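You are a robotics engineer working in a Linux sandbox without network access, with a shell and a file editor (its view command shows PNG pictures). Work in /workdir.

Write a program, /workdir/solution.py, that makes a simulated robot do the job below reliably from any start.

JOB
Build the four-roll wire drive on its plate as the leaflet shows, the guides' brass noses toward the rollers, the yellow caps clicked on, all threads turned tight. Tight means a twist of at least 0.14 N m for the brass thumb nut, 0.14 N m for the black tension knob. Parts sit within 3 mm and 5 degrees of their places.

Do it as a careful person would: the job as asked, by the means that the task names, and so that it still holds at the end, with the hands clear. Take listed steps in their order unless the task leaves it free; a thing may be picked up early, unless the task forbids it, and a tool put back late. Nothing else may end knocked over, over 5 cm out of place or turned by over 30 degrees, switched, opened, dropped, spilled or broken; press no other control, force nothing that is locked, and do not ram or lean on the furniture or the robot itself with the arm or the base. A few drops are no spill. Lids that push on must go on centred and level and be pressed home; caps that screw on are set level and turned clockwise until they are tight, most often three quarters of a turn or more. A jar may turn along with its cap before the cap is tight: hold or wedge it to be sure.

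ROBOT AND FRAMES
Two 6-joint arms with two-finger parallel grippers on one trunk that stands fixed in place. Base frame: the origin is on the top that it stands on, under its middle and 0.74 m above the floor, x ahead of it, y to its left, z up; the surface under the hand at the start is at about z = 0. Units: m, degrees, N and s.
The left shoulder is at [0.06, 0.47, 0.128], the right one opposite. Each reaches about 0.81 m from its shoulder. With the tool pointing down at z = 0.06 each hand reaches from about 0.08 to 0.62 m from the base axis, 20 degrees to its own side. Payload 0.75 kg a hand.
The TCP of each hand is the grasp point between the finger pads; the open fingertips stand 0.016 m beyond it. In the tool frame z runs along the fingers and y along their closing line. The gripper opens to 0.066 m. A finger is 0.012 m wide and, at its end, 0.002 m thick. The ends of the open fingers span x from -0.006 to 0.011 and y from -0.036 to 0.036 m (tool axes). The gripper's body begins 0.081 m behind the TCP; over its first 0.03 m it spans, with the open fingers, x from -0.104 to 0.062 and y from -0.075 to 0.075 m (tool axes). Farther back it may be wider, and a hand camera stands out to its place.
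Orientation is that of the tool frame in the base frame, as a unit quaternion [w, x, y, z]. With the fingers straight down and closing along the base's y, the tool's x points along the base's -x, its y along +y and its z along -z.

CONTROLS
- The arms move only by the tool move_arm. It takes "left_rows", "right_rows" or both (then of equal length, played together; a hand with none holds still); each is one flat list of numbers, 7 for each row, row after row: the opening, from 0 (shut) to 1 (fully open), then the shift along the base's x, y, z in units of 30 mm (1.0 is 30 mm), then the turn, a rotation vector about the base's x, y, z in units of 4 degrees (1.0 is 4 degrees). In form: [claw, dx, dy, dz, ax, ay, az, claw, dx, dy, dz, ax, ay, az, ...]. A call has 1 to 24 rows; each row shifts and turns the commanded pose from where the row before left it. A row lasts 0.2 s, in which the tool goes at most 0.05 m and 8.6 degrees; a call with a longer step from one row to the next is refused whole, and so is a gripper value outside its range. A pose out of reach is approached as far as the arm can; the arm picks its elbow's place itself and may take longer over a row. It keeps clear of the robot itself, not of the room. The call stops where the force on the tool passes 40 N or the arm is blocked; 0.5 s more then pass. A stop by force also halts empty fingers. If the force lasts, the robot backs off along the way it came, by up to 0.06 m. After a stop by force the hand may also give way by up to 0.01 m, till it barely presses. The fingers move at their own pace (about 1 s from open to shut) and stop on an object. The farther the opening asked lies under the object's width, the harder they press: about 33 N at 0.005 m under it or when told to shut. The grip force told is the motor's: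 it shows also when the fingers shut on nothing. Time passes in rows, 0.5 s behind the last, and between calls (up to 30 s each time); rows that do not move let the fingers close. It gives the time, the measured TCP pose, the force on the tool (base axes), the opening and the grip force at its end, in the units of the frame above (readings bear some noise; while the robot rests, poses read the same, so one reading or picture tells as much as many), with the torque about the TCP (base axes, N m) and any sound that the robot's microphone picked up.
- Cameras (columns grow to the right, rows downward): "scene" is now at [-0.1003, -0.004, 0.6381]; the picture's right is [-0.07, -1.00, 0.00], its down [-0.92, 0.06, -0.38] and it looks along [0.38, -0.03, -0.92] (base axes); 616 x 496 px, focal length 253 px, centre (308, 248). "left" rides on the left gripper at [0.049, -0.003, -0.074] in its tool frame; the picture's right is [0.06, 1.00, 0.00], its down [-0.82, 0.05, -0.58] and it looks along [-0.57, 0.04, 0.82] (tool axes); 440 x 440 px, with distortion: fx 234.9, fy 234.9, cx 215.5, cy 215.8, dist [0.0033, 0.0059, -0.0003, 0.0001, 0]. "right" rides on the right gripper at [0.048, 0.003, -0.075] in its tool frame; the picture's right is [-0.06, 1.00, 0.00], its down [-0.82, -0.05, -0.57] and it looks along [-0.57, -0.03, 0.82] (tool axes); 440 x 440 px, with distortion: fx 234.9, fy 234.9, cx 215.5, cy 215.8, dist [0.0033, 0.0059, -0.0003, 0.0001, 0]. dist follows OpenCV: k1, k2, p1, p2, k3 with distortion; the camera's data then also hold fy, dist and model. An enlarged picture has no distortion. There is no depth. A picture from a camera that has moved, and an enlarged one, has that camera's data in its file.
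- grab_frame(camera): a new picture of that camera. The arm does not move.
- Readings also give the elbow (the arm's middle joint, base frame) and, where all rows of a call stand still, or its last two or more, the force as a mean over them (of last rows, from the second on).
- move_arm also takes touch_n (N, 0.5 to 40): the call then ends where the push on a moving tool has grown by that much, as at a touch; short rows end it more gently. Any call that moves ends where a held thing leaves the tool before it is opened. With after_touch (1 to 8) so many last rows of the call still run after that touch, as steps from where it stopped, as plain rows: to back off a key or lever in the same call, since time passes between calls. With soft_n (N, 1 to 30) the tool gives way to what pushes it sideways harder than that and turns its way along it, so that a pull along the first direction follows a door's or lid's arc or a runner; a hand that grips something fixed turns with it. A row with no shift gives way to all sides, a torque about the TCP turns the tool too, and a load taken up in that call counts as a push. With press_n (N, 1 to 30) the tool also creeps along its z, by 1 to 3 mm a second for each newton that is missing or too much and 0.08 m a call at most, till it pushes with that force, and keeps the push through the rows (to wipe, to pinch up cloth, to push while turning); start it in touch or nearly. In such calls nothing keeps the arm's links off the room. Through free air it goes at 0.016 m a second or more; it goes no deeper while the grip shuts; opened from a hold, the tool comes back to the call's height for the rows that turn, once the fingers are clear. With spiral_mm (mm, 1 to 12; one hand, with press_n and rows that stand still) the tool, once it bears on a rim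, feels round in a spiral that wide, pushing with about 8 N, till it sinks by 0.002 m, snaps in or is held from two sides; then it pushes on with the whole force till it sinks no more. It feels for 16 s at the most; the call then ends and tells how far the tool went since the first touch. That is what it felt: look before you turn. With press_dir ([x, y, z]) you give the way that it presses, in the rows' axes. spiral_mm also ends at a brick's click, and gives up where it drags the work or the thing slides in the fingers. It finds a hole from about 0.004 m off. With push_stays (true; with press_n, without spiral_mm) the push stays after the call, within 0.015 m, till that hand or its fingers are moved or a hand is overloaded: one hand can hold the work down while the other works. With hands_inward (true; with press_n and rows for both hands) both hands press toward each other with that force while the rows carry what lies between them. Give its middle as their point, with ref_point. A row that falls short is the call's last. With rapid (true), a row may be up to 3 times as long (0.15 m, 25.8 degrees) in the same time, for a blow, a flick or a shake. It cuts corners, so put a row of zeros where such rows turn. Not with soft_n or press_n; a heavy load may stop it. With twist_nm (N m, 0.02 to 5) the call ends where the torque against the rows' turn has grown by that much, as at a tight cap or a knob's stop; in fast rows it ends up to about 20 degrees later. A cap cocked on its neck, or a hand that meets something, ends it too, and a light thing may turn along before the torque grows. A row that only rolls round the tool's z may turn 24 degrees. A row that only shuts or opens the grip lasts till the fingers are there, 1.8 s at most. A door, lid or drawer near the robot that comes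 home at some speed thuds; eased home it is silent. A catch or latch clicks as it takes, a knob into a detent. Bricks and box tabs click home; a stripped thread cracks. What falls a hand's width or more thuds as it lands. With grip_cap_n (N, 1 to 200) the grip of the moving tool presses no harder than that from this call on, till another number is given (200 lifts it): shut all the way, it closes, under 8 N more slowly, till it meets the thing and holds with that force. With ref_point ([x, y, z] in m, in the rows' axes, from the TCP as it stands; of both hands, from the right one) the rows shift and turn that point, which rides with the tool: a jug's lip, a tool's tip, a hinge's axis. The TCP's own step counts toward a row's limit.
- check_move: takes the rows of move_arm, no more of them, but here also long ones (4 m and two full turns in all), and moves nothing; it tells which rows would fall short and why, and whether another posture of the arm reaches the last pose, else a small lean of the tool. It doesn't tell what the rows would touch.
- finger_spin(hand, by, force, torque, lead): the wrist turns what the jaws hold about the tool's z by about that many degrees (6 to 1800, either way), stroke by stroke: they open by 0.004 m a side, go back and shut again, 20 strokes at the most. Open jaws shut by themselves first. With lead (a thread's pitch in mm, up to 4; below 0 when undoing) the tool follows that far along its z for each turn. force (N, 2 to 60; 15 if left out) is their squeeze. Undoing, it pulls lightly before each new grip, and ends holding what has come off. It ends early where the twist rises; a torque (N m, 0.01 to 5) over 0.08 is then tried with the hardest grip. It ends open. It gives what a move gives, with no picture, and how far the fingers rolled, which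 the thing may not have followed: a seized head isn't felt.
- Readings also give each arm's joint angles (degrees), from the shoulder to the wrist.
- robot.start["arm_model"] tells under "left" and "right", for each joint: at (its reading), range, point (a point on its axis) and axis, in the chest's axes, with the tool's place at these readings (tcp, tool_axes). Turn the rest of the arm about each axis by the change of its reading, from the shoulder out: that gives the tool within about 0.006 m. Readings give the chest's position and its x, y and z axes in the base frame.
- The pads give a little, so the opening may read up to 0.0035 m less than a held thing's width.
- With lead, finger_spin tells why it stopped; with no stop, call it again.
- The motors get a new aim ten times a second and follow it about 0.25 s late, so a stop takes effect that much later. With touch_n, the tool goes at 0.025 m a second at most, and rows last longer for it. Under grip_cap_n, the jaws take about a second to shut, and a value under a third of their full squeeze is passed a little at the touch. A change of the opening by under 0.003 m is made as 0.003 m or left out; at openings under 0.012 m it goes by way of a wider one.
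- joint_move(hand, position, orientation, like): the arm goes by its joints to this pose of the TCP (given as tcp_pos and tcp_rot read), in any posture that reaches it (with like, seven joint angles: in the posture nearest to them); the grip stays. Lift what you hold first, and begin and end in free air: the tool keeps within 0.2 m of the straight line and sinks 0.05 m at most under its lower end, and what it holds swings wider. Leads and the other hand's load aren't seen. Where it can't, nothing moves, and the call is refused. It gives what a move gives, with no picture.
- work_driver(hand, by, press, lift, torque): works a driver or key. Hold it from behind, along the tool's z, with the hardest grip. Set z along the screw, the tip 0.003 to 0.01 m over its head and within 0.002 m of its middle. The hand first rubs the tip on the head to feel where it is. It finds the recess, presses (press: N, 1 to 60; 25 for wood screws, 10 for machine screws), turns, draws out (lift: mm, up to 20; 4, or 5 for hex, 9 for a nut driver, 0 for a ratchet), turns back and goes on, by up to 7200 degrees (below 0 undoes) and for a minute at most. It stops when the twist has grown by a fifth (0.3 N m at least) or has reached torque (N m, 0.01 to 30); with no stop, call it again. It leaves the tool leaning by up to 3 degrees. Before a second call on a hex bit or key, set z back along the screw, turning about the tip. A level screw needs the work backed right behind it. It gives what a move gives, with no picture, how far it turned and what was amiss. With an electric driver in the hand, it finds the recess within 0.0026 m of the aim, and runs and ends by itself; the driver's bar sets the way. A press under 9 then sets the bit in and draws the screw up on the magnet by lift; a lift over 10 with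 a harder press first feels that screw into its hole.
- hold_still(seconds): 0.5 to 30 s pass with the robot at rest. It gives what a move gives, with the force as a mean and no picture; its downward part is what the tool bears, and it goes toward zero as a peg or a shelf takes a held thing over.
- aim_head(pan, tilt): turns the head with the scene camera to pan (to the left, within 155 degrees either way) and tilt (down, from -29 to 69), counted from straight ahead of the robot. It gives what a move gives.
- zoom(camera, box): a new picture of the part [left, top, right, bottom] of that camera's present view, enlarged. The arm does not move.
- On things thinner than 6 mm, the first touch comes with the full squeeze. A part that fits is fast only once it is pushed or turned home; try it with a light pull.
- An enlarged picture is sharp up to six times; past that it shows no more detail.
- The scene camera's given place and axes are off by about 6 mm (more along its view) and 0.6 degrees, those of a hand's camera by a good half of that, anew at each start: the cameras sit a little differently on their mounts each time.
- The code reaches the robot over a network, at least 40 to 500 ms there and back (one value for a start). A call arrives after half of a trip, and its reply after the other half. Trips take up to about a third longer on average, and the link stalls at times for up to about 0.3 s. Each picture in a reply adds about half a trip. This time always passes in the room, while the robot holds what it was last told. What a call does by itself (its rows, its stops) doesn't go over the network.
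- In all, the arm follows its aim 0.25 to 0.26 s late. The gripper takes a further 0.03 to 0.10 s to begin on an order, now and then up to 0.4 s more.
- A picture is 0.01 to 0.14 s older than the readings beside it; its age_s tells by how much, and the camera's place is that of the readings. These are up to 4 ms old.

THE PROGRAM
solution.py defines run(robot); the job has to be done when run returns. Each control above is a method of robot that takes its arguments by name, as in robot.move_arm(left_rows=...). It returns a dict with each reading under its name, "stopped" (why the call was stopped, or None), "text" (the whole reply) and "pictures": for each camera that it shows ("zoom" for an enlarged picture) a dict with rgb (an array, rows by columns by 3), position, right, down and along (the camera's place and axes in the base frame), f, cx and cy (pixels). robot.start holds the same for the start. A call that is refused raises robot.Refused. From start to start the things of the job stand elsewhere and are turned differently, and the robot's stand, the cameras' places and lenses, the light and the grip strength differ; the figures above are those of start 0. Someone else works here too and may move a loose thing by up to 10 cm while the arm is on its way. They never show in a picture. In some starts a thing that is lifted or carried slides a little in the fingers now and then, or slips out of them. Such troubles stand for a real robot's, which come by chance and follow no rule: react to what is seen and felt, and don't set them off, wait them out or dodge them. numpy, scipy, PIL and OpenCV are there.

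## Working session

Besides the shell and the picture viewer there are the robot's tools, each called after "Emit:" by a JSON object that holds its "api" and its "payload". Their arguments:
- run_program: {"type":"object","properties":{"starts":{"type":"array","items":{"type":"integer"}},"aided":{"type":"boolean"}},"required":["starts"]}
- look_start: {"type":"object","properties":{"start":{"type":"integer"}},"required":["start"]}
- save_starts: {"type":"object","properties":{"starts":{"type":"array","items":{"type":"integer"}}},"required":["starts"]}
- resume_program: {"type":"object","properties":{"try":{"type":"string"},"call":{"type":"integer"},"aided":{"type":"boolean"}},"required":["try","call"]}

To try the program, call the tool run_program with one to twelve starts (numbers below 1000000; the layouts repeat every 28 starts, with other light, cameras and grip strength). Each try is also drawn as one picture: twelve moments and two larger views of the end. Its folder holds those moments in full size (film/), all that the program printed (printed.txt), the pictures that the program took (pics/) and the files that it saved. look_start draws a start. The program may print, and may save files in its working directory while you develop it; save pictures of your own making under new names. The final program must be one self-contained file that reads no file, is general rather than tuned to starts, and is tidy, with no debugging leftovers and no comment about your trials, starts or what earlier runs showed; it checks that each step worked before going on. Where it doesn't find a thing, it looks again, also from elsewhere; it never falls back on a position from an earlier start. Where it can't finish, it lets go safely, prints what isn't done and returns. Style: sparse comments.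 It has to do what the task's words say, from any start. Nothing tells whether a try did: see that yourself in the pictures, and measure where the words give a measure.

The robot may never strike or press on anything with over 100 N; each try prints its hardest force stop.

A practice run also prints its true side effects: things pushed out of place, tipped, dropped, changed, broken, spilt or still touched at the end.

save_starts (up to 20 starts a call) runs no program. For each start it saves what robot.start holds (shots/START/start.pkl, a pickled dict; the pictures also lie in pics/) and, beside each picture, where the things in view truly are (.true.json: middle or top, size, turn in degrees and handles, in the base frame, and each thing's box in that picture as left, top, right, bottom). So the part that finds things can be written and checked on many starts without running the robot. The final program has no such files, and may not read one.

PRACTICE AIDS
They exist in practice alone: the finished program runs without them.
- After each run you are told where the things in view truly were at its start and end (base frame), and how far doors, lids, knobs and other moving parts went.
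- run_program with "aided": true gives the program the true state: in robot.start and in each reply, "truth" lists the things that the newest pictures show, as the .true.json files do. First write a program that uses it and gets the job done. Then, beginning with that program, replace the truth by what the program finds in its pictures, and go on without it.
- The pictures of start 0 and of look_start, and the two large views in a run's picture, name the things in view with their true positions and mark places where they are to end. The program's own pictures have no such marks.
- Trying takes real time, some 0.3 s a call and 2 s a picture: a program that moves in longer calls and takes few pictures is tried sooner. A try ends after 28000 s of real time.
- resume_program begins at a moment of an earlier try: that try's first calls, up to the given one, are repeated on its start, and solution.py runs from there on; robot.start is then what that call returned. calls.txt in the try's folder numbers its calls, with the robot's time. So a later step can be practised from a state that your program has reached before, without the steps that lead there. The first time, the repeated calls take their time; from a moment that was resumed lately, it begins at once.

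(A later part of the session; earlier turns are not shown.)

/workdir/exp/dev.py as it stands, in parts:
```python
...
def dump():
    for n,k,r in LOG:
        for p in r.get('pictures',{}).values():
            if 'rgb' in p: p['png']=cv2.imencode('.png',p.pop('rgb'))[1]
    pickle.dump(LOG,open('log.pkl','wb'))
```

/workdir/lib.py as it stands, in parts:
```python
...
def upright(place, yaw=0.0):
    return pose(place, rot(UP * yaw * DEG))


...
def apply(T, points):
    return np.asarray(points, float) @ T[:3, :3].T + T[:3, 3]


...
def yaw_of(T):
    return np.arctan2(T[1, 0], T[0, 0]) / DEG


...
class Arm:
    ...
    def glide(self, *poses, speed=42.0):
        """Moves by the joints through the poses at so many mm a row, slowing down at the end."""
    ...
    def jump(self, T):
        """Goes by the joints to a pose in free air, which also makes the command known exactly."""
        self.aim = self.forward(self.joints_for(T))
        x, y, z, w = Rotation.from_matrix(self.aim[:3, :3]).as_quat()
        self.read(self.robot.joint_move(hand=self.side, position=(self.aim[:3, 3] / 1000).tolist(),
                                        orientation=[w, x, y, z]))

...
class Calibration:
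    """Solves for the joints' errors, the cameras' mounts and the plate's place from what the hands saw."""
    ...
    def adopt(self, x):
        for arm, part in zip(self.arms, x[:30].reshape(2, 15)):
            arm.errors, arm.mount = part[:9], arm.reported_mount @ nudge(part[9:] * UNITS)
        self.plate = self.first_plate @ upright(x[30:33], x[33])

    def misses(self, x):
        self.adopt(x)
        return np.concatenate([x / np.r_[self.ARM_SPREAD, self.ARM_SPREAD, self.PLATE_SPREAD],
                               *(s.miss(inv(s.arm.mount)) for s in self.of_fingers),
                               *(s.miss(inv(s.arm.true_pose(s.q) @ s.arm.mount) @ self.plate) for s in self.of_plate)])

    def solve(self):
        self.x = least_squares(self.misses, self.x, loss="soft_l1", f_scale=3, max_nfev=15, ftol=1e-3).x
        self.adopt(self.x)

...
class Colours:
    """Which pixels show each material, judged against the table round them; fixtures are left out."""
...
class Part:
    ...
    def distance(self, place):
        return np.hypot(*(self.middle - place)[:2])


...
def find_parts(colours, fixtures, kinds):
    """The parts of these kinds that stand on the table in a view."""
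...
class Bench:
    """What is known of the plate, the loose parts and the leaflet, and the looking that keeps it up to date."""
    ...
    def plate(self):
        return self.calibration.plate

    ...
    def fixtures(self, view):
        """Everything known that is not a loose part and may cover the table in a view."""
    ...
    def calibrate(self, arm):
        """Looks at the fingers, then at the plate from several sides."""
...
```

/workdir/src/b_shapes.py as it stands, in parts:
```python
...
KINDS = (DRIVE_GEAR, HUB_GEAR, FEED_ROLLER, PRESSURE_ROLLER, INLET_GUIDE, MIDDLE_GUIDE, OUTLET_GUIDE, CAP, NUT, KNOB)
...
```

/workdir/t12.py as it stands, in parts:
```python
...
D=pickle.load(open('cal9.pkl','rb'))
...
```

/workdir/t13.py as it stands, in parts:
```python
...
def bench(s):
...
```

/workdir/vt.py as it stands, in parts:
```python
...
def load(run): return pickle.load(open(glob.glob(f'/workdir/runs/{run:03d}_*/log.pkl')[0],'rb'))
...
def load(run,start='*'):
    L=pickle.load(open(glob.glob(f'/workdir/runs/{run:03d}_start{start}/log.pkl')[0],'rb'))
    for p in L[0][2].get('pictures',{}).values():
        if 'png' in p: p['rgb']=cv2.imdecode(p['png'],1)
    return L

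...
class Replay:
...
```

View /workdir/v/a.png

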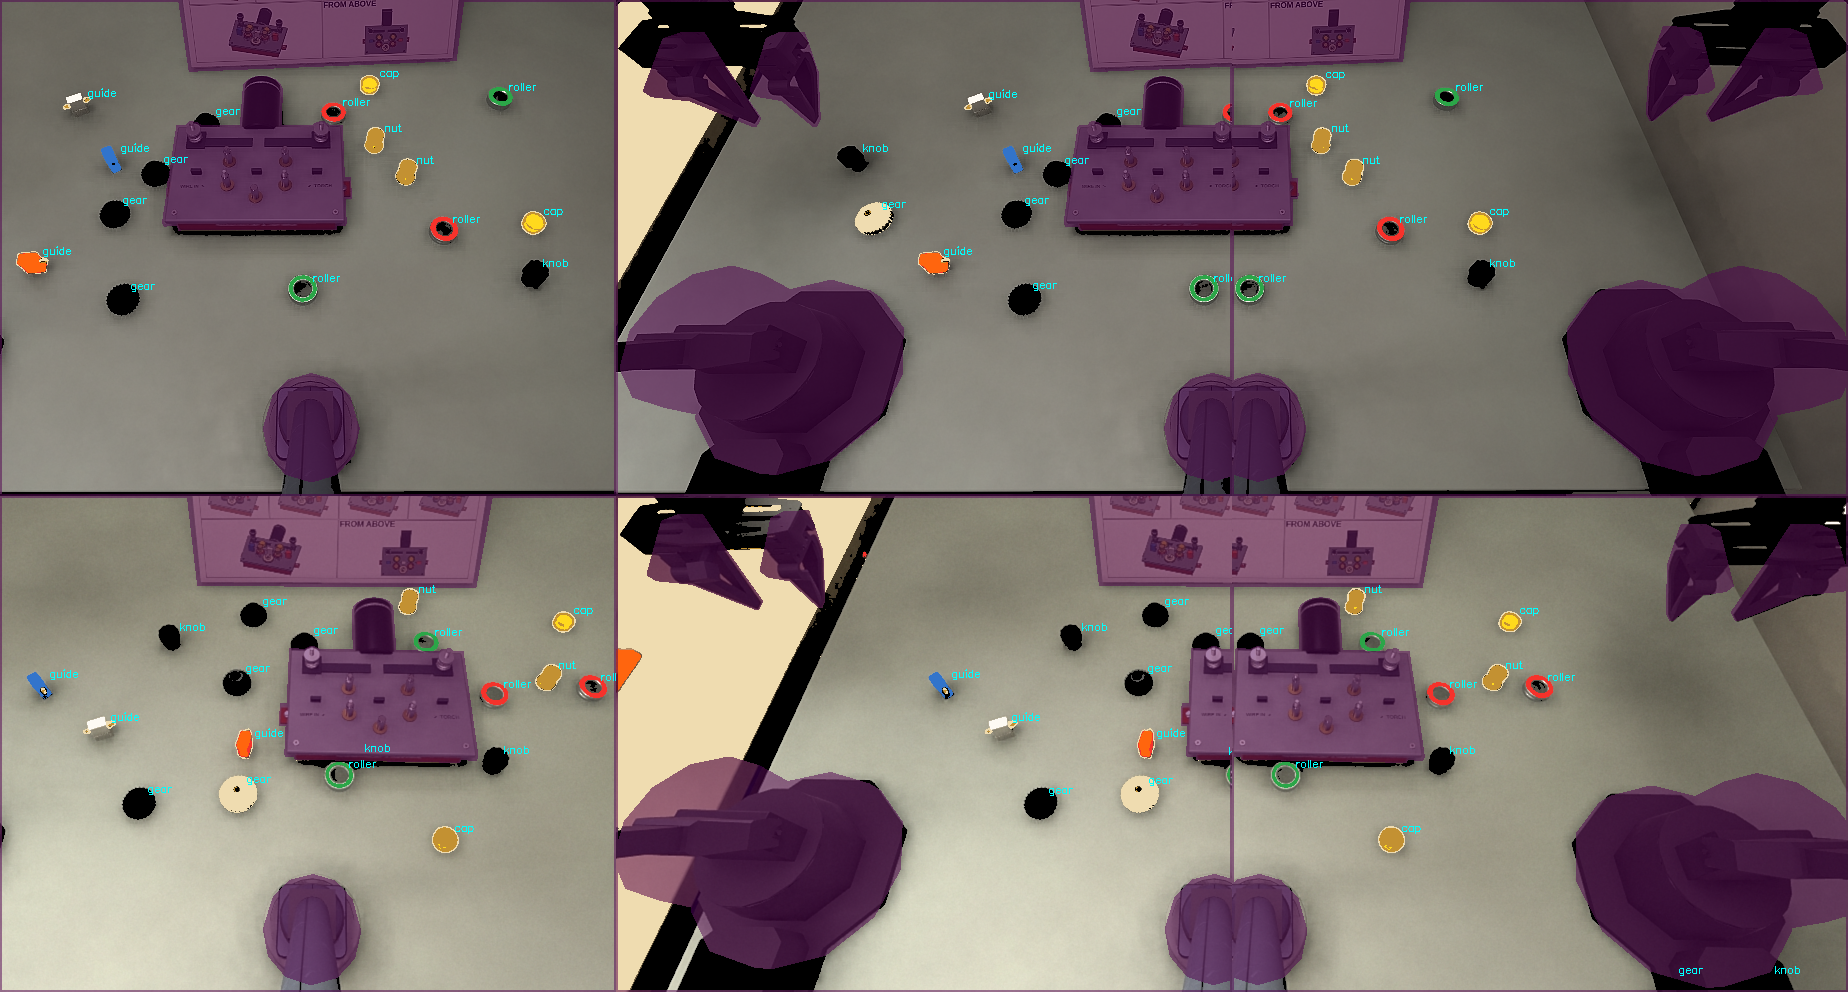

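```bash
cd /workdir && cat > t14.py <<'E'
from t13 import *
O={}
for s in range(2,14):
    L,b,vs,tr=bench(s); A=[];B=[]
    v=vs[0]; fx=b.fixtures(v)
    for p in find_parts(Colours(v,fx),fx,KINDS):
        d=[p.distance(np.array(t['centre'])*1e3) for t in tr]; k=int(np.argmin(d))
        if d[k]<16 and p.score>.75 and p.distance(b.plate[:3,3])<300: A.append(p.middle); B.append(np.array(tr[k]['centre'])*1e3)
    A=np.array(A);B=np.array(B)
    r=least_squares(lambda x:(apply(upright((x[0],x[1],0),x[2]),A)-B)[:,:2].ravel(),np.zeros(3),loss='soft_l1')
    P=upright((*r.x[:2],0),r.x[2])@b.plate
    b=Bench(Replay(L))
    for a in b.arms: a.jump(a.park)
    b.calibration=Calibration(b.arms,D[s][0]); b.calibration.x=D[s][1]; b.calibration.adopt(D[s][1]); b.calibration.solve=lambda:None; b.robot.i=7
    sp=b.see_plate; b.see_plate=lambda v,rough: sp(v)
    for a in b.arms: b.calibrate(a); a.glide(a.park)
    print(s,P[:2,3],round(yaw_of(P),2),'cal',b.plate[:2,3]-P[:2,3],round(yaw_of(b.plate)-yaw_of(P),2),'scene',D[s][0][:2,3]-P[:2,3],r.fun.std().round(1))
    c=b.calibration; del c.solve
    for a in b.arms: a.robot=a.reply=None
    O[s]=(c,P)
pickle.dump(O,open('cal9b.pkl','wb'))
E
python t14.py; cat > t15.py <<'E'
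from vt import *
O=pickle.load(open('cal9b.pkl','rb'))
for s,(c,P) in O.items():
    c0=(c.misses(c.x)[34:]**2).sum()
    c.first_plate=P; c.PLATE_SPREAD=np.array([.5,.5,2,.1]); c.x[30:]=0; c.solve(); c.solve()
    print(s,c0.round(1),(c.misses(c.x)[34:]**2).sum().round(1),c.x[:9],c.x[15:24],c.x[30:])
E
python t15.py
```

```text
2 [216.09  19.77] 0.05 cal [1.12 0.44] 0.55 scene [2.13 0.78] 1.4
3 [266.53  20.86] -0.07 cal [7.35 1.34] 0.73 scene [ -3.86 -10.68] 1.8
4 [316.41 -30.31] -0.07 cal [ 0.81 -1.28] -0.07 scene [ 8.89 -2.52] 1.2
5 [266.27  19.68] 0.19 cal [ 4.39 -0.55] 0.15 scene [-10.32   1.56] 2.0
6 [317.16 -30.29] -0.14 cal [-3.01  2.42] 0.74 scene [3.44 6.35] 1.4
7 [317.85 120.18] -0.19 cal [-2.73 -0.79] 0.23 scene [-1.86 -2.63] 1.2
8 [316.78  70.18] -0.01 cal [-4.18  1.89] 0.19 scene [-3.56 -0.24] 1.3
9 [317.01  70.24] 0.01 cal [ 1.44 -3.27] -0.93 scene [-10.76  -3.79] 1.2
10 [266.58  20.16] 0.04 cal [2.55 2.12] 0.18 scene [-9.97  9.72] 1.7
11 [266.52 -80.35] 0.01 cal [-0.18 -0.11] -0.14 scene [-7.31 -7.62] 1.1
12 [266.21 -79.58] -0.04 cal [ 0.3  -0.93] 0.5 scene [-1.8  -0.62] 1.6
13 [316.97  19.67] -0.1 cal [ 0.98 -0.46] -0.17 scene [-2.77 10.07] 1.4
2 6.8 12.3 [-1.34  0.01  0.09  2.69  0.19 -1.37 -0.05 -0.01  0.06] [ 1.07  0.37  0.13 -1.47 -2.35 -0.9   0.01  0.   -0.07] [ 0.17 -0.01  1.05  0.19]
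3 18.5 55.4 [-0.06 -0.05 -0.21 -0.83 -0.1  -2.03  0.02  0.   -0.  ] [ 1.06 -0.18  0.26 -0.56 -2.69 -3.54  0.2   0.02 -0.36] [1.28 0.24 2.85 0.2 ]
4 13.1 13.6 [-1.41 -0.24  0.38  3.46  0.18 -3.74  0.09  0.01 -0.12] [ 0.28  0.54 -0.08 -1.45 -0.48  4.03 -0.11 -0.02  0.13] [ 0.12 -0.33  0.12 -0.01]
5 19.5 30.9 [ 0.08  0.05  0.52 -0.42 -1.37 -2.85  0.01  0.   -0.03] [ 2.2   0.57 -0.12 -5.13 -1.72  1.    0.02  0.   -0.05] [ 0.73 -0.14  0.84  0.05]
6 14.3 27.7 [-1.19  0.57  0.09  0.81  1.56  0.17 -0.25 -0.03  0.32] [ 0.13  0.49 -0.19 -0.54 -0.64  2.4  -0.09 -0.01  0.04] [-0.47  0.48 -1.9   0.21]
7 7.6 11.4 [-0.97  0.25  0.08  2.05 -0.54 -2.94 -0.1  -0.01  0.11] [ 1.23  1.17 -0.65 -2.91 -1.07  0.65 -0.06 -0.01  0.13] [-0.43 -0.27 -0.32  0.08]
8 11.2 21.2 [-1.1   0.64 -0.44  1.38  1.65 -2.28 -0.14 -0.02  0.25] [-0.52 -0.02  0.35  1.15 -0.72 -0.46 -0.02 -0.    0.04] [-0.69  0.37 -0.26  0.05]
9 14.7 31.0 [ 0.84 -0.3   0.99 -0.76 -2.63  1.43  0.17  0.02 -0.22] [-0.44  1.12 -0.65 -1.26  1.76  1.45 -0.27 -0.03  0.32] [ 0.28 -0.49 -1.31 -0.26]
10 26.6 35.2 [ 0.41  0.54 -0.61 -1.13 -0.11 -0.36 -0.08 -0.    0.04] [ 0.82  0.18  0.43 -0.84 -2.69  0.33  0.03  0.   -0.07] [0.45 0.55 1.17 0.03]
11 15.4 13.9 [ 0.01  0.47 -0.5   0.11  0.02  4.21 -0.06 -0.01  0.09] [ 0.75  0.6  -0.51 -2.1  -0.43  1.67 -0.15 -0.01  0.19] [-0.    0.06  0.49 -0.01]
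12 26.7 31.7 [ 0.44  0.42  0.31 -1.8  -0.91  0.96 -0.12 -0.01  0.13] [ 1.45  0.74 -0.18 -3.55 -0.99 -4.51 -0.12 -0.01  0.1 ] [ 0.14 -0.4  -0.38  0.16]
13 16.0 16.7 [-1.06 -0.39  0.56  3.32 -0.82 -0.47  0.18  0.02 -0.19] [-0.78 -0.09  0.24  0.99 -0.28 -3.59 -0.04 -0.01  0.05] [ 0.2  -0.11  0.25 -0.06]
```

```bash
cd /workdir && ls && cat mk.sh && wc -l src/* && cat src/a_geo.py src/b_shapes.py
```

```text
ba.py
cal4.pkl
cal9.pkl
cal9b.pkl
exp
lib.py
lib0.py
mk.sh
parts_ba.py
pics
plate_ba.pkl
plate_ba.py
runs
shots
solution.py
src
start0
t1.py
t10.py
t11.py
t12.py
t13.py
t14.py
t15.py
t2.py
t3.py
t4.py
t5.py
t6.py
t7.py
t8.py
t9.py
tile.py
tools.py
v
vt.py
#!/bin/bash
cd /workdir; cat src/[a-y]_*.py > lib.py
   67 src/a_geo.py
  152 src/b_shapes.py
  169 src/c_fit.py
  175 src/d_arm.py
   57 src/e_calib.py
  139 src/e_detect.py
   89 src/f_bench.py
  848 total
"""Builds the four-roll wire drive. Lengths are in mm; poses are 4x4 matrices."""
import cv2
import numpy as np
from scipy.optimize import least_squares
from scipy.spatial.transform import Rotation

# ---------------------------------------------------------------- geometry

DEG = np.pi / 180
UP = np.array([0.0, 0.0, 1.0])


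def rot(vector):
    return cv2.Rodrigues(np.array(vector, float))[0]


def rotvec(matrix):
    return Rotation.from_matrix(matrix).as_rotvec()


def pose(place=(0, 0, 0), turn=np.eye(3)):
    T = np.eye(4)
    T[:3, :3], T[:3, 3] = turn, place
    return T


def upright(place, yaw=0.0):
    return pose(place, rot(UP * yaw * DEG))


def inv(T):
    return pose(-T[:3, :3].T @ T[:3, 3], T[:3, :3].T)


def apply(T, points):
    return np.asarray(points, float) @ T[:3, :3].T + T[:3, 3]


def nudge(step):
    return pose(step[:3], rot(step[3:]))


def step_of(T):
    return np.r_[T[:3, 3], rotvec(T[:3, :3])]


def raised(T, height):
    return pose(UP * height) @ T


def yaw_of(T):
    return np.arctan2(T[1, 0], T[0, 0]) / DEG


def tilt_of(T):
    return np.arccos(min(1.0, abs(T[2, 2]))) / DEG


def wrap(angle, period=360.0):
    return (angle + period / 2) % period - period / 2


def tool_at(place, heading, lean=0.0):
    """Tool pose with the fingers down and the hand camera looking toward the heading."""
    return pose(place, rot(UP * heading * DEG) @ rot([0, (180 - lean) * DEG, 0]))


# ---------------------------------------------------------------- shapes

# Typical colour and how much its brightness varies; "mixed" gives no usable edges.
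MATERIALS = {
    "table": ((118, 120, 112), 0.2), "plate": ((122, 122, 122), 0.15), "steel": ((135, 135, 135), 0.35),
    "black": ((30, 31, 33), 0.4), "brass": ((135, 100, 35), 0.5), "cream": ((165, 152, 122), 0.12),
    "white": ((175, 173, 168), 0.1), "red": ((170, 35, 30), 0.3), "green": ((30, 115, 50), 0.3),
    "blue": ((35, 80, 140), 0.3), "orange": ((200, 70, 10), 0.3), "yellow": ((190, 150, 20), 0.3),
    "shade": ((120, 117, 110), 0.2), "mixed": (None, 0),
}


def lathe(material, *profile, at=(0, 0), sides=48):
    """A convex solid of revolution from (radius, height) pairs."""
    a = np.arange(sides) * 2 * np.pi / sides
    rings = [np.c_[at[0] + r * np.cos(a), at[1] + r * np.sin(a), np.full(sides, z)] for r, z in profile]
    return np.concatenate(rings), material


def block(material, xs, ys, zs, bevel=0.0):
    low, high = np.sort([xs, ys, zs]).T
    signs = np.array([(x, y, z) for x in (-1, 1) for y in (-1, 1) for z in (-1, 1)])
    ways = np.r_[np.eye(3), (1 - np.eye(3)) / np.sqrt(2)]
    return np.concatenate([(low + high) / 2 + signs * ((high - low) / 2 - bevel + bevel * w) for w in ways]), material


def teeth(material, count, *sections):
    """Ribs round the z axis from (radius, half width, low, high) sections."""
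    rib = np.array([(r, side * half, z) for r, half, *zs in sections for side in (-1, 1) for z in zs])
    return [(apply(upright((0, 0, 0), 360 * k / count), rib), material) for k in range(count)]


def fingers(opening):
    """Both fingers in the tool frame."""
    tip = [(x, y, 16) for x in (-1.62, 8.27) for y in (0, 1.73)]
    waist = [(x, y, -35) for x in (-20.16, 18.52) for y in (5.17, 24.26)]
    root = [(x, y, z) for x, z in ((-34, -74), (-16, -82), (37, -60), (38, -68)) for y in (7, 30)]
    return [((np.array(corners) + [0, opening / 2, 0]) * [1, side, 1], material)
            for corners, material in ((tip + waist, "black"), (waist + root, "mixed")) for side in (-1, 1)]


def gear(material, tip, count, fine):
    hub = [lathe(material, (10, 10), (10, 21.6), (9.6, 22))]
    bore = [lathe("black", (5.2, 21.3))] if material != "black" else []
    if not fine:
        return [lathe(material, (tip - 0.6, 0), (tip - 0.6, 10))] + hub + bore
    ribs = teeth(material, count, (tip - 2, 0.97, 0, 10), (tip, 0.37, 0, 10))
    return [lathe(material, (tip - 1.45, 0), (tip - 1.45, 10))] + ribs + hub + bore


def roller(material):
    return [lathe("steel", (18, 0), (18, 11.3), (17.3, 12)), lathe(material, (17.2, 12)), lathe("steel", (12.5, 12))]


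def guide(material, *noses):
    cone = lathe("brass", (3.7, 11.5), (1.5, 20.6), sides=12)[0][:, [2, 0, 1]]
    solids = [(cone * [way, 1, 1] + [0, 0, 20], "brass") for way in noses]
    if material == "white":
        return solids + [block("shade", (-11.5, 11.5), (-7, 7), (0, 32), 1),
                         block("white", (-11.2, 11.2), (-6.8, 6.8), (31.7, 31.8))]
    return solids + [block(material, (-11.5, 11.5), (-7, 7), (0, 32), 1)]


def knob(fine):
    stem = [lathe("black", (9.8, 0.2), (9.8, 17))]
    if not fine:
        return stem + [lathe("black", (13.5, 16), (13.5, 31), (12.5, 32))]
    lobes = teeth("black", 10, (12.4, 3.24, 16, 31.5), (14, 0.7, 16, 31.2))
    return stem + [lathe("black", (12.9, 16), (12.9, 31), (11.9, 32))] + lobes


class Kind:
    """A kind of part, standing on its foot: its looks, its size and where the fingertips take it."""

    def __init__(self, name, material, radius, height, grip_width, grip_height, plain, fine=None, period=0.0):
        self.name, self.material, self.radius, self.height = name, material, radius, height
        self.grip_width, self.grip_height = grip_width, grip_height
        self.plain, self.fine, self.period = plain, fine or plain, period
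        self.is_guide = period >= 180


DRIVE_GEAR = Kind("cream drive gear", "cream", 21.5, 22, 20, 13,
                  gear("cream", 21.5, 32, False), gear("cream", 21.5, 32, True), 360 / 32)
HUB_GEAR = Kind("black hub gear", "black", 18, 22, 20, 13,
                gear("black", 18, 26, False), gear("black", 18, 26, True), 360 / 26)
FEED_ROLLER = Kind("red feed roller", "red", 18, 12, 36, 3, roller("red"))
PRESSURE_ROLLER = Kind("green pressure roller", "green", 18, 12, 36, 3, roller("green"))
INLET_GUIDE = Kind("blue inlet guide", "blue", 13.5, 32, 14, 14, guide("blue", 1), period=360)
MIDDLE_GUIDE = Kind("white middle guide", "white", 13.5, 32, 14, 14, guide("white", 1, -1), period=180)
OUTLET_GUIDE = Kind("orange outlet guide", "orange", 13.5, 32, 14, 14, guide("orange", 1), period=360)
CAP = Kind("yellow axle cap", "yellow", 13, 13, 26, 3, [lathe("yellow", (13, 0.2), (13, 11), (11, 13))])
NUT = Kind("brass thumb nut", "brass", 13, 29, 24, 16,
           [lathe("brass", (13, 0.2), (13, 2.5)), lathe("brass", (7, 2), (7, 18)),
            lathe("brass", (11.6, 17), (11.6, 28), (10.6, 29))])
KNOB = Kind("black tension knob", "black", 14, 32, 28, 16, knob(False), knob(True), 36)
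KINDS = (DRIVE_GEAR, HUB_GEAR, FEED_ROLLER, PRESSURE_ROLLER, INLET_GUIDE, MIDDLE_GUIDE, OUTLET_GUIDE, CAP, NUT, KNOB)


class Seat:
    """Where a part ends, in the plate frame. Its foot meets the peg at entry and clears it at top."""

    def __init__(self, kind, where, at, height, entry, top, yaw=0.0):
        self.kind, self.name = kind, f"{kind.name} ({where})"
        self.at, self.height, self.entry, self.top = np.array(at, float), height, entry, top
        self.pose = upright((*at, height), yaw)


# The plate frame: origin on its top under the middle guide, x toward the motor, y toward WIRE IN.
PLATE_HEIGHT = 40.0
FRONT_AXLES = {"front left": (-18.75, 38), "front right": (-18.75, -38)}
REAR_AXLES = {"rear left": (18.75, 38), "rear right": (18.75, -38)}
STUDS = {"left": (53, 86), "right": (53, -86)}
STEPS = [
    [Seat(DRIVE_GEAR, "front", (-37, 0), 2, 24.3, 24.3)],
    [Seat(HUB_GEAR, where, at, 2, 24, 33) for where, at in (FRONT_AXLES | REAR_AXLES).items()],
    [Seat(kind, where, at, 12, 24, 33)
     for kind, axles in ((FEED_ROLLER, FRONT_AXLES), (PRESSURE_ROLLER, REAR_AXLES)) for where, at in axles.items()],
    [Seat(MIDDLE_GUIDE, "middle", (0, 0), 0, 10, 10, 90), Seat(INLET_GUIDE, "left", (0, 80), 0, 10, 10, -90),
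     Seat(OUTLET_GUIDE, "right", (0, -80), 0, 10, 10, 90)],
    [Seat(CAP, where, at, 24, 32, 32) for where, at in REAR_AXLES.items()],
    [Seat(NUT, where, at, 24, 33, 33) for where, at in FRONT_AXLES.items()],
    [Seat(KNOB, where, at, 26, 37.5, 37.5) for where, at in STUDS.items()],
]
SEATS = [seat for step in STEPS for seat in step]

LEAFLET_LEAN = 26.0
LEAFLET = [block("mixed", (-3, 3), (-214, 214), (-3, 320))]


def plate_solids(eye, mounted=()):
    """The plate and the parts on it, back to front as seen from the eye (in the plate frame)."""
    motor = lathe("mixed", (28, 74), (28, 160), sides=16)[0][:, [2, 0, 1]] - [0, 0, 16]
    solids = [block("mixed", (-62, 66), (-104, 104), (-40, -8)), block("mixed", (-13, 13), (-126, 126), (-40, -34)),
              block("mixed", (-73, 79), (-115, 115), (-8, 0)), block("plate", (-70, 75), (-111, 111), (0, 0)),
              (motor, "mixed")]
    solids += [block("black", (43, 56.9), (8.05 * side, 80 * side), (0, 3.4), 0.9) for side in (-1, 1)]
    solids += [block("black", (40, 65.8), (73.05 * side, 99 * side), (0, 3.9), 0.9) for side in (-1, 1)]
    stacks = {(0, y): [block("black", (-2.45, 2.45), (y - 6.95, y + 6.95), (0, 10.1), 0.9)] for y in (-80, 0, 80)}
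    for at in [(-37, 0), *FRONT_AXLES.values(), *REAR_AXLES.values()]:
        solids.append(lathe("brass", (8.7, 0), (9.03, 0.3), (9.03, 1.7), (8.7, 2), at=at, sides=32))
        stacks[at] = [lathe("mixed", (5.3, 2), (5.3, 24), (3.3, 33 if at[1] else 24), at=at, sides=16)]
    for at in STUDS.values():
        stacks[at] = [lathe("mixed", (9.5, 4), (10.7, 26.5), at=at, sides=16),
                      lathe("mixed", (3.3, 26), (3.3, 38), at=at, sides=12)]
    for seat in mounted:
        swollen = seat.pose @ np.diag([1.06, 1.06, 1.02, 1])
        stacks[tuple(seat.at)] += [(apply(swollen, corners), "mixed") for corners, _ in seat.kind.plain]
    for at in sorted(stacks, key=lambda at: -np.hypot(*(at - eye[:2]))):
        solids += stacks[at]
    return solids
```

```bash
cd /workdir && cat src/c_fit.py src/d_arm.py
```

```text
# ---------------------------------------------------------------- fitting shapes to pictures

class View:
    """An undistorted picture with its lens and the camera pose that the robot reports."""

    def __init__(self, picture):
        self.rgb = np.asarray(picture["rgb"])
        self.smooth = cv2.GaussianBlur(self.rgb.astype(np.float32), (0, 0), 0.7)
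        self.size = np.array(self.rgb.shape[1::-1])
        self.f = picture["f"]
        self.centre = np.array([picture["cx"], picture["cy"]]) - 0.5
        axes = np.array([picture[k] for k in ("right", "down", "along")], float).T
        self.reported = pose(np.array(picture["position"]) * 1000, Rotation.from_matrix(axes).as_matrix())

    def project(self, points):
        return points[..., :2] / np.maximum(points[..., 2:], 5.0) * self.f + self.centre

    def contains(self, pixels, margin=0):
        return np.all((pixels >= margin) & (pixels <= self.size - 1 - margin), axis=-1)

    def sample(self, pixels):
        grid = pixels.reshape(len(pixels), -1, 2).astype(np.float32)
        found = cv2.remap(self.smooth, grid, None, cv2.INTER_LINEAR, borderMode=cv2.BORDER_REPLICATE)
        return found.reshape(*pixels.shape[:-1], 3)


def contrast_table():
    """For each pair of materials, the colour direction that rises from the first to the second."""
    table = np.zeros((len(MATERIALS), len(MATERIALS), 3))
    for i, (inner, inner_spread) in enumerate(MATERIALS.values()):
        for j, (outer, outer_spread) in enumerate(MATERIALS.values()):
            if inner is None or outer is None:
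                continue
            change = np.subtract(outer, inner)
            spread = np.outer(inner, inner) * inner_spread ** 2 + np.outer(outer, outer) * outer_spread ** 2
            way = np.linalg.solve(spread + 150 * np.eye(3), change)
            if way @ change > 1.5:
                table[i, j] = way / np.linalg.norm(way)
    return table


CONTRAST = contrast_table()
MATERIAL_INDEX = {name: i for i, name in enumerate(MATERIALS)}


def paint(view, bodies):
    """Paints convex solids back to front; gives the picture of their numbers and their hulls."""
    numbers = np.zeros(view.rgb.shape[:2], np.int16)
    hulls = []
    for solids, T in bodies:
        for corners, _ in solids:
            points = apply(T, corners)
            pixels = view.project(points)
            order = cv2.convexHull(pixels.astype(np.float32), returnPoints=False)[:, 0]
            hulls.append((corners[order], pixels[order], points[order, 2]))
            if points[:, 2].max() > 5:
                cv2.fillConvexPoly(numbers, np.round(pixels[order] * 8).astype(np.int32), len(hulls), shift=3)
    return numbers, hulls


class Outline:
    """Points along the visible, contrasting silhouettes of a body at pose T in the camera frame."""

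    def __init__(self, view, solids, T, behind=(), before=(), ground="table", spacing=3.0, gap=2.0):
        bodies = [*behind, (solids, T), *before]
        numbers, hulls = paint(view, bodies)
        material = np.array([MATERIAL_INDEX[ground]] + [MATERIAL_INDEX[m] for body, _ in bodies for _, m in body])
        first = sum(len(body) for body, _ in behind)
        points, normals, owner = [np.zeros((0, 3))], [np.zeros((0, 2))], [np.zeros(0, int)]
        for k in range(first, first + len(solids)):
            corners, pixels, depth = hulls[k]
            sides = np.roll(pixels, -1, 0) - pixels
            length = np.hypot(*sides.T) + 1e-9
            usable = length * (np.minimum(depth, np.roll(depth, -1)) > 5)
            ends = np.cumsum(usable)
            along = np.arange(spacing / 2, ends[-1], spacing)
            i = np.searchsorted(ends, along)
            j = (i + 1) % len(pixels)
            share = 1 - (ends[i] - along) / length[i]
            share = share * depth[i] / (share * depth[i] + (1 - share) * depth[j])
            points.append(corners[i] + (corners[j] - corners[i]) * share[:, None])
            normals.append(sides[i][:, ::-1] * [1, -1] / length[i, None])
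            owner.append(np.full(len(i), k + 1))
        points, normals, owner = map(np.concatenate, (points, normals, owner))
        pixels = view.project(apply(T, points))
        seen = view.contains(pixels, 2 * gap + 1)
        points, normals, owner, pixels = points[seen], normals[seen], owner[seen], pixels[seen]
        inner, outer, beyond = (numbers[tuple(np.round(pixels + normals * d).astype(int).T[::-1])]
                                for d in (-gap, 0.6 * gap, 1.6 * gap))
        way = CONTRAST[material[owner], material[outer]]
        keep = (material[inner] == material[owner]) & (outer < owner) & (material[beyond] == material[outer])
        keep &= way.any(1)
        self.view = view
        self.points, self.normals, self.pixels, self.way = points[keep], normals[keep], pixels[keep], way[keep]
        self.solid = owner[keep] - first - 1

    def __len__(self):
        return len(self.points)

    def scores(self, pixels, reach):
        """How well each candidate set of pixels (points by candidates by 2) lies on edges."""
        across = self.normals[:, None] * reach
        rise = np.einsum("nkc,nc->nk", self.view.sample(pixels + across) - self.view.sample(pixels - across), self.way)
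        return np.tanh(rise / 40).mean(0)

    def edges(self, reach):
        """Offset along each normal to the most likely edge, and its steepness."""
        steps = np.arange(-reach - 1.5, reach + 1.6, 0.5)
        profile = np.einsum("nkc,nc->nk", self.view.sample(self.pixels[:, None] + steps[:, None] * self.normals[:, None]),
                            self.way)
        slope = (profile[:, 4:] - profile[:, :-4]) / 2
        low, mid, high = slope[:, :-2], slope[:, 1:-1], slope[:, 2:]
        steps = steps[3:-3]
        merit = mid * (mid >= low) * (mid >= high) * np.exp(-0.5 * (steps / reach) ** 2)
        best = np.arange(len(mid)), merit.argmax(1)
        bend = np.minimum(low[best] - 2 * mid[best] + high[best], -1e-6)
        offset = steps[best[1]] + np.clip(0.25 * (low[best] - high[best]) / bend, -0.25, 0.25)
        return offset, mid[best] * (merit[best] > 0)

    def jacobian(self, T):
        """Pixels of motion along each normal for a small step of the body in its own frame."""
        p = apply(T, self.points)
        pull = np.c_[self.normals, -(self.normals * p[:, :2]).sum(1) / p[:, 2]] * self.view.f / p[:, 2:] @ T[:3, :3]
        return np.c_[pull, np.cross(self.points, pull)]


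class Fit:
    """Refines a body's pose in the camera frame. Spread is the prior's in the body frame (mm, degrees)."""

    def __init__(self, view, solids, T, spread, reaches=(6, 4, 2.5, 2), prior=None, around=None, **scene):
        prior = T if prior is None else prior
        belief = np.diag(1 / (np.array(spread, float) * [1, 1, 1, DEG, DEG, DEG]) ** 2)
        self.T, self.support, self.count, self.information = T, 0.0, 0, belief
        for reach in reaches:
            line = Outline(view, solids, T, **scene, **(around(T) if around else {}))
            if len(line) < 12:
                self.support, self.count = 0.0, 0
                return
            offset, steepness = line.edges(reach)
            found = line.pixels + line.normals * offset[:, None]
            trust = np.clip((steepness - 1.0) / 8, 0, 1)
            for scale in (reach, reach / 2, reach / 3, reach / 4):
                miss = ((found - view.project(apply(T, line.points))) * line.normals).sum(1)
                weight = trust / (1 + (miss / scale) ** 2) ** 2
                J = line.jacobian(T)
                self.information = J.T @ (J * weight[:, None]) + belief
                T = T @ nudge(np.linalg.solve(self.information, J.T @ (weight * miss) - belief @ step_of(inv(prior) @ T)))
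            self.good = (np.abs(miss) < 1.0) & (steepness > 2.0)
            self.T, self.support, self.count = T, self.good.mean(), int(self.good.sum())
            self.line, self.found, self.weight = line, found, weight


def sweep(view, solids, poses, reach, stride=2.0, **scene):
    """Slides the outline of each candidate pose over the picture; gives the best pose and its score."""
    offsets = np.arange(-reach, reach + 0.1, stride)
    shifts = np.stack(np.meshgrid(offsets, offsets), -1).reshape(-1, 2)
    best, best_score = poses[0], -1.0
    for T in poses:
        line = Outline(view, solids, T, spacing=5.0, **scene)
        if len(line) < 8:
            continue
        scores = line.scores(line.pixels[:, None] + shifts, stride)
        if scores.max() > best_score:
            middle = apply(T, line.points).mean(0)
            moved = middle + np.r_[shifts[scores.argmax()] * middle[2] / view.f, 0]
            best, best_score = pose(moved - middle) @ T, scores.max()
    return best, best_score


# ---------------------------------------------------------------- arms

FULL_OPENING = 66.0
FINGERTIP = 16.0


class Trouble(Exception):
    """A step went wrong in a way that a fresh attempt may mend."""


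class Arm:
    """One soft arm. Its poses are true ones: the motors' readings corrected by the calibration."""

    def __init__(self, robot, side):
        start = robot.start
        model = start["arm_model"][side]
        chest = np.array(start["chest position"])
        shoulder, elbow, wrist = (np.array(model["point"])[[1, 3, 5]] + chest) * 1000
        tcp = (model["tcp"] + chest) * 1000
        self.robot, self.side, self.hand = robot, side, 1 if side == "right" else -1
        self.shoulder = shoulder
        self.links = [np.linalg.norm(b - a) for a, b in ((shoulder, elbow), (elbow, wrist), (wrist, tcp))]
        outward = rot(UP * self.hand * model["at"][0] * DEG)[:, 0]
        self.bend = np.arctan2((elbow - shoulder) @ outward, (elbow - shoulder)[2]) - model["at"][1] * DEG
        tool = pose(tcp, Rotation.from_matrix(np.array(model["tool_axes"]).T).as_matrix())
        self.reported_mount = inv(tool) @ View(start["pictures"][side]).reported
        self.mount = self.reported_mount
        self.errors = np.zeros(9)
        self.aim = tool
        self.park = tool_at((300, shoulder[1], 200), 0)
        self.learnt_lags = np.zeros((2, 6))
        self.opening = FULL_OPENING
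        self.read(start)

    def forward(self, q):
        upper, fore, tool = self.links
        waist = rot(UP * self.hand * q[0])
        forearm = waist @ rot([0, q[1] + q[2], 0])
        turn = forearm @ rot(UP * self.hand * q[3]) @ rot([0, q[4], 0]) @ rot(UP * self.hand * q[5])
        elbow = self.shoulder + waist @ [np.sin(q[1] + self.bend), 0, np.cos(q[1] + self.bend)] * upper
        return pose(elbow + forearm[:, 2] * fore + turn[:, 2] * tool, turn)

    def inverse(self, T):
        upper, fore, tool = self.links
        wrist = T[:3, 3] - T[:3, 2] * tool - self.shoulder
        swing = np.arctan2(wrist[1], wrist[0])
        fold = np.arccos(np.clip((wrist @ wrist - upper ** 2 - fore ** 2) / (2 * upper * fore), -1, 1))
        rise = np.arctan2(np.hypot(*wrist[:2]), wrist[2]) - np.arctan2(fore * np.sin(fold), upper + fore * np.cos(fold))
        R = (rot(UP * swing) @ rot([0, rise + fold, 0])).T @ T[:3, :3]
        return np.array([self.hand * swing, rise - self.bend, fold + self.bend, self.hand * np.arctan2(R[1, 2], R[0, 2]),
                         np.arccos(np.clip(R[2, 2], -1, 1)), self.hand * np.arctan2(R[2, 1], -R[2, 0])])

    def misreading(self, q, errors=None):
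        """How far the joints truly stand from their readings: fixed offsets and sag under gravity."""
        errors = self.errors if errors is None else errors
        upper, fore, tool = np.sin([q[1] + self.bend, q[1] + q[2], q[1] + q[2] + q[4]])
        sag = [0, errors[6] * (upper + fore - 1.5), errors[7] * (fore - 1), 0, errors[8] * tool, 0]
        return (errors[:6] + sag) * DEG

    def true_pose(self, q, errors=None):
        return self.forward(q + self.misreading(q, errors))

    def joints_for(self, T):
        q = self.inverse(T)
        return q - self.misreading(q - self.misreading(q))

    @property
    def tool(self):
        return self.true_pose(self.q)

    def ease(self, T):
        """Degrees by which a pose keeps off the stretched arm and the joints' limits."""
        q = self.joints_for(T) / DEG
        fold = min(q[2], self.inverse(T)[2] / DEG) - self.bend / DEG
        return min(fold - 12, 168 - q[2], 67 - q[1], q[1] + 70, 121 - q[4], q[4] - 15, 168 - abs(q[5]),
                   100 - abs(q[3]), 130 - abs(q[0]))

    def bearing(self, place):
        """Direction and distance of a place from the shoulder, seen from above."""
        x, y = np.asarray(place)[:2] - self.shoulder[:2]
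        return np.arctan2(y, x) / DEG, np.hypot(x, y)

    def out_at(self, direction, distance, height):
        return np.r_[self.shoulder[:2] + distance * np.array([np.cos(direction * DEG), np.sin(direction * DEG)]), height]

    def jacobian(self, q, point=(0, 0, 0)):
        here = apply(self.forward(q), point)
        return np.array([apply(self.forward(q + step), point) - here for step in 1e-5 * np.eye(6)]).T / 1e-5

    def lags(self, q):
        """Where friction and weight leave each joint beside its command: after turning down, and up."""
        load = self.bearing(self.forward(q)[:, 3])[1] / 500
        droop = np.array([0, 1.2 * load, 0.45, 0, 0, 0])
        slack = np.array([0.28, 0.3 + 0.42 * load, 0.45, 0.12, 0.15, 0.28])
        return np.array([droop + slack, droop - slack]) * DEG + self.learnt_lags

    def read(self, reply):
        self.reply = reply
        q = np.array(reply[f"{self.side}_joint angles"])[[0, 1, 3, 4, 5, 6]] * DEG
        tcp = np.array(reply[f"{self.side}_tcp_pos"]) * 1000
        self.q = q + np.linalg.pinv(self.jacobian(q)) @ (tcp - self.forward(q)[:3, 3])
        self.width = reply[f"{self.side}_width"] * 1000
        self.force = np.array(reply[f"{self.side}_ft_force"])

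    def send(self, commands, **options):
        """Plays joint commands as rows, cutting up those that are too long for one."""
        rows = []
        for q in commands:
            T = self.forward(q)
            shift, turn = T[:3, 3] - self.aim[:3, 3], rotvec(T[:3, :3] @ self.aim[:3, :3].T) / DEG
            pieces = int(max(np.linalg.norm(shift) / 49, np.linalg.norm(turn) / 8.5)) + 1
            rows += [[self.opening / FULL_OPENING, *shift / 30 / pieces, *turn / 4 / pieces]] * pieces
            self.aim = T
        for batch in np.array_split(rows, (len(rows) + 23) // 24):
            self.read(self.robot.move_arm(**{f"{self.side}_rows": batch.ravel().tolist()}, **options))
            if self.reply["stopped"]:
                self.aim = self.forward(self.q)
                raise Trouble(f"the {self.side} arm was stopped: {self.reply['stopped']}")

    def follow(self, path, **options):
        """Leads the joints along a path in free air, each command ahead by its lag, and relaxes them at the end."""
        commands, way, before = [], np.zeros(6), self.q
        for q in path:
            moving = np.abs(q - before) > 0.03 * DEG
            way, before = np.where(moving, np.sign(q - before), way), np.where(moving, q, before)
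            down, up = self.lags(q)
            commands.append(q - (down + up) / 2 + way * (down - up) / 2)
        self.send(commands + 2 * commands[-1:] + [q - (down + up) / 2], **options)
        self.learnt_lags += 0.6 * np.clip(self.q - q, -0.3 * DEG, 0.3 * DEG) * [way < 0, way > 0]
        self.learnt_lags = np.clip(self.learnt_lags, -0.5 * DEG, 0.5 * DEG)
        log('   follow', self.side, len(path), 'q', (self.q / DEG).round(0), 'way', way, 'lag', (self.q - commands[-1]) / DEG, 'dq', (self.q - q) / DEG, 'err', self.forward(self.q)[:3, 3] - self.forward(q)[:3, 3]) #D

    def glide(self, *poses, speed=42.0):
        """Moves by the joints through the poses at so many mm a row, slowing down at the end."""
        path, start = [], self.q
        for goal in poses:
            end = self.joints_for(goal)
            knots = [self.forward(start + (end - start) * share) for share in np.linspace(0, 1, 7)]
            steps = np.array([step_of(inv(a) @ b) for a, b in zip(knots, knots[1:])]).reshape(6, 2, 3)
            count = int((np.linalg.norm(steps, axis=2) * 6 / [speed, 7.5 * DEG]).max()) + 1
            path += [start + (end - start) * share for share in np.arange(1, count + 1) / count]
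            stride, start = (end - start) / count, end
        self.follow(path[:-1] + [end - 0.25 * stride, end])

    def inch(self, shift, point=(0, 0, 0), spin=0.0):
        """Shifts a point of the tool a little, by the shoulder and the free-running wrist alone."""
        step = np.zeros(6)
        step[[1, 3, 4]] = np.linalg.solve(self.jacobian(self.q, point)[:, [1, 3, 4]], shift)
        if abs(shift[2]) < 0.5:
            step[1] = 0
        step[5] = -self.hand * spin * DEG
        self.follow([self.q + step])

    def jump(self, T):
        """Goes by the joints to a pose in free air, which also makes the command known exactly."""
        self.aim = self.forward(self.joints_for(T))
        x, y, z, w = Rotation.from_matrix(self.aim[:3, :3]).as_quat()
        self.read(self.robot.joint_move(hand=self.side, position=(self.aim[:3, 3] / 1000).tolist(),
                                        orientation=[w, x, y, z]))

    def grip(self, opening):
        self.opening = opening
        self.send([self.inverse(self.aim)])

    def look(self, middle=(220, 220), size=440):
        """A picture of a square of the hand camera's view, with the camera's true pose."""
        left, top = (int(np.clip(c - size / 2, 0, 440 - size)) for c in middle)
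        reply = self.robot.zoom(camera=self.side, box=[left, top, left + size, top + size])
        view = View(reply["pictures"]["zoom"])
        view.q = self.q = self.inverse(view.reported @ inv(self.reported_mount))
        view.pose = self.tool @ self.mount
        view.fingers = [(fingers(self.width), inv(self.mount))]
        return view
```

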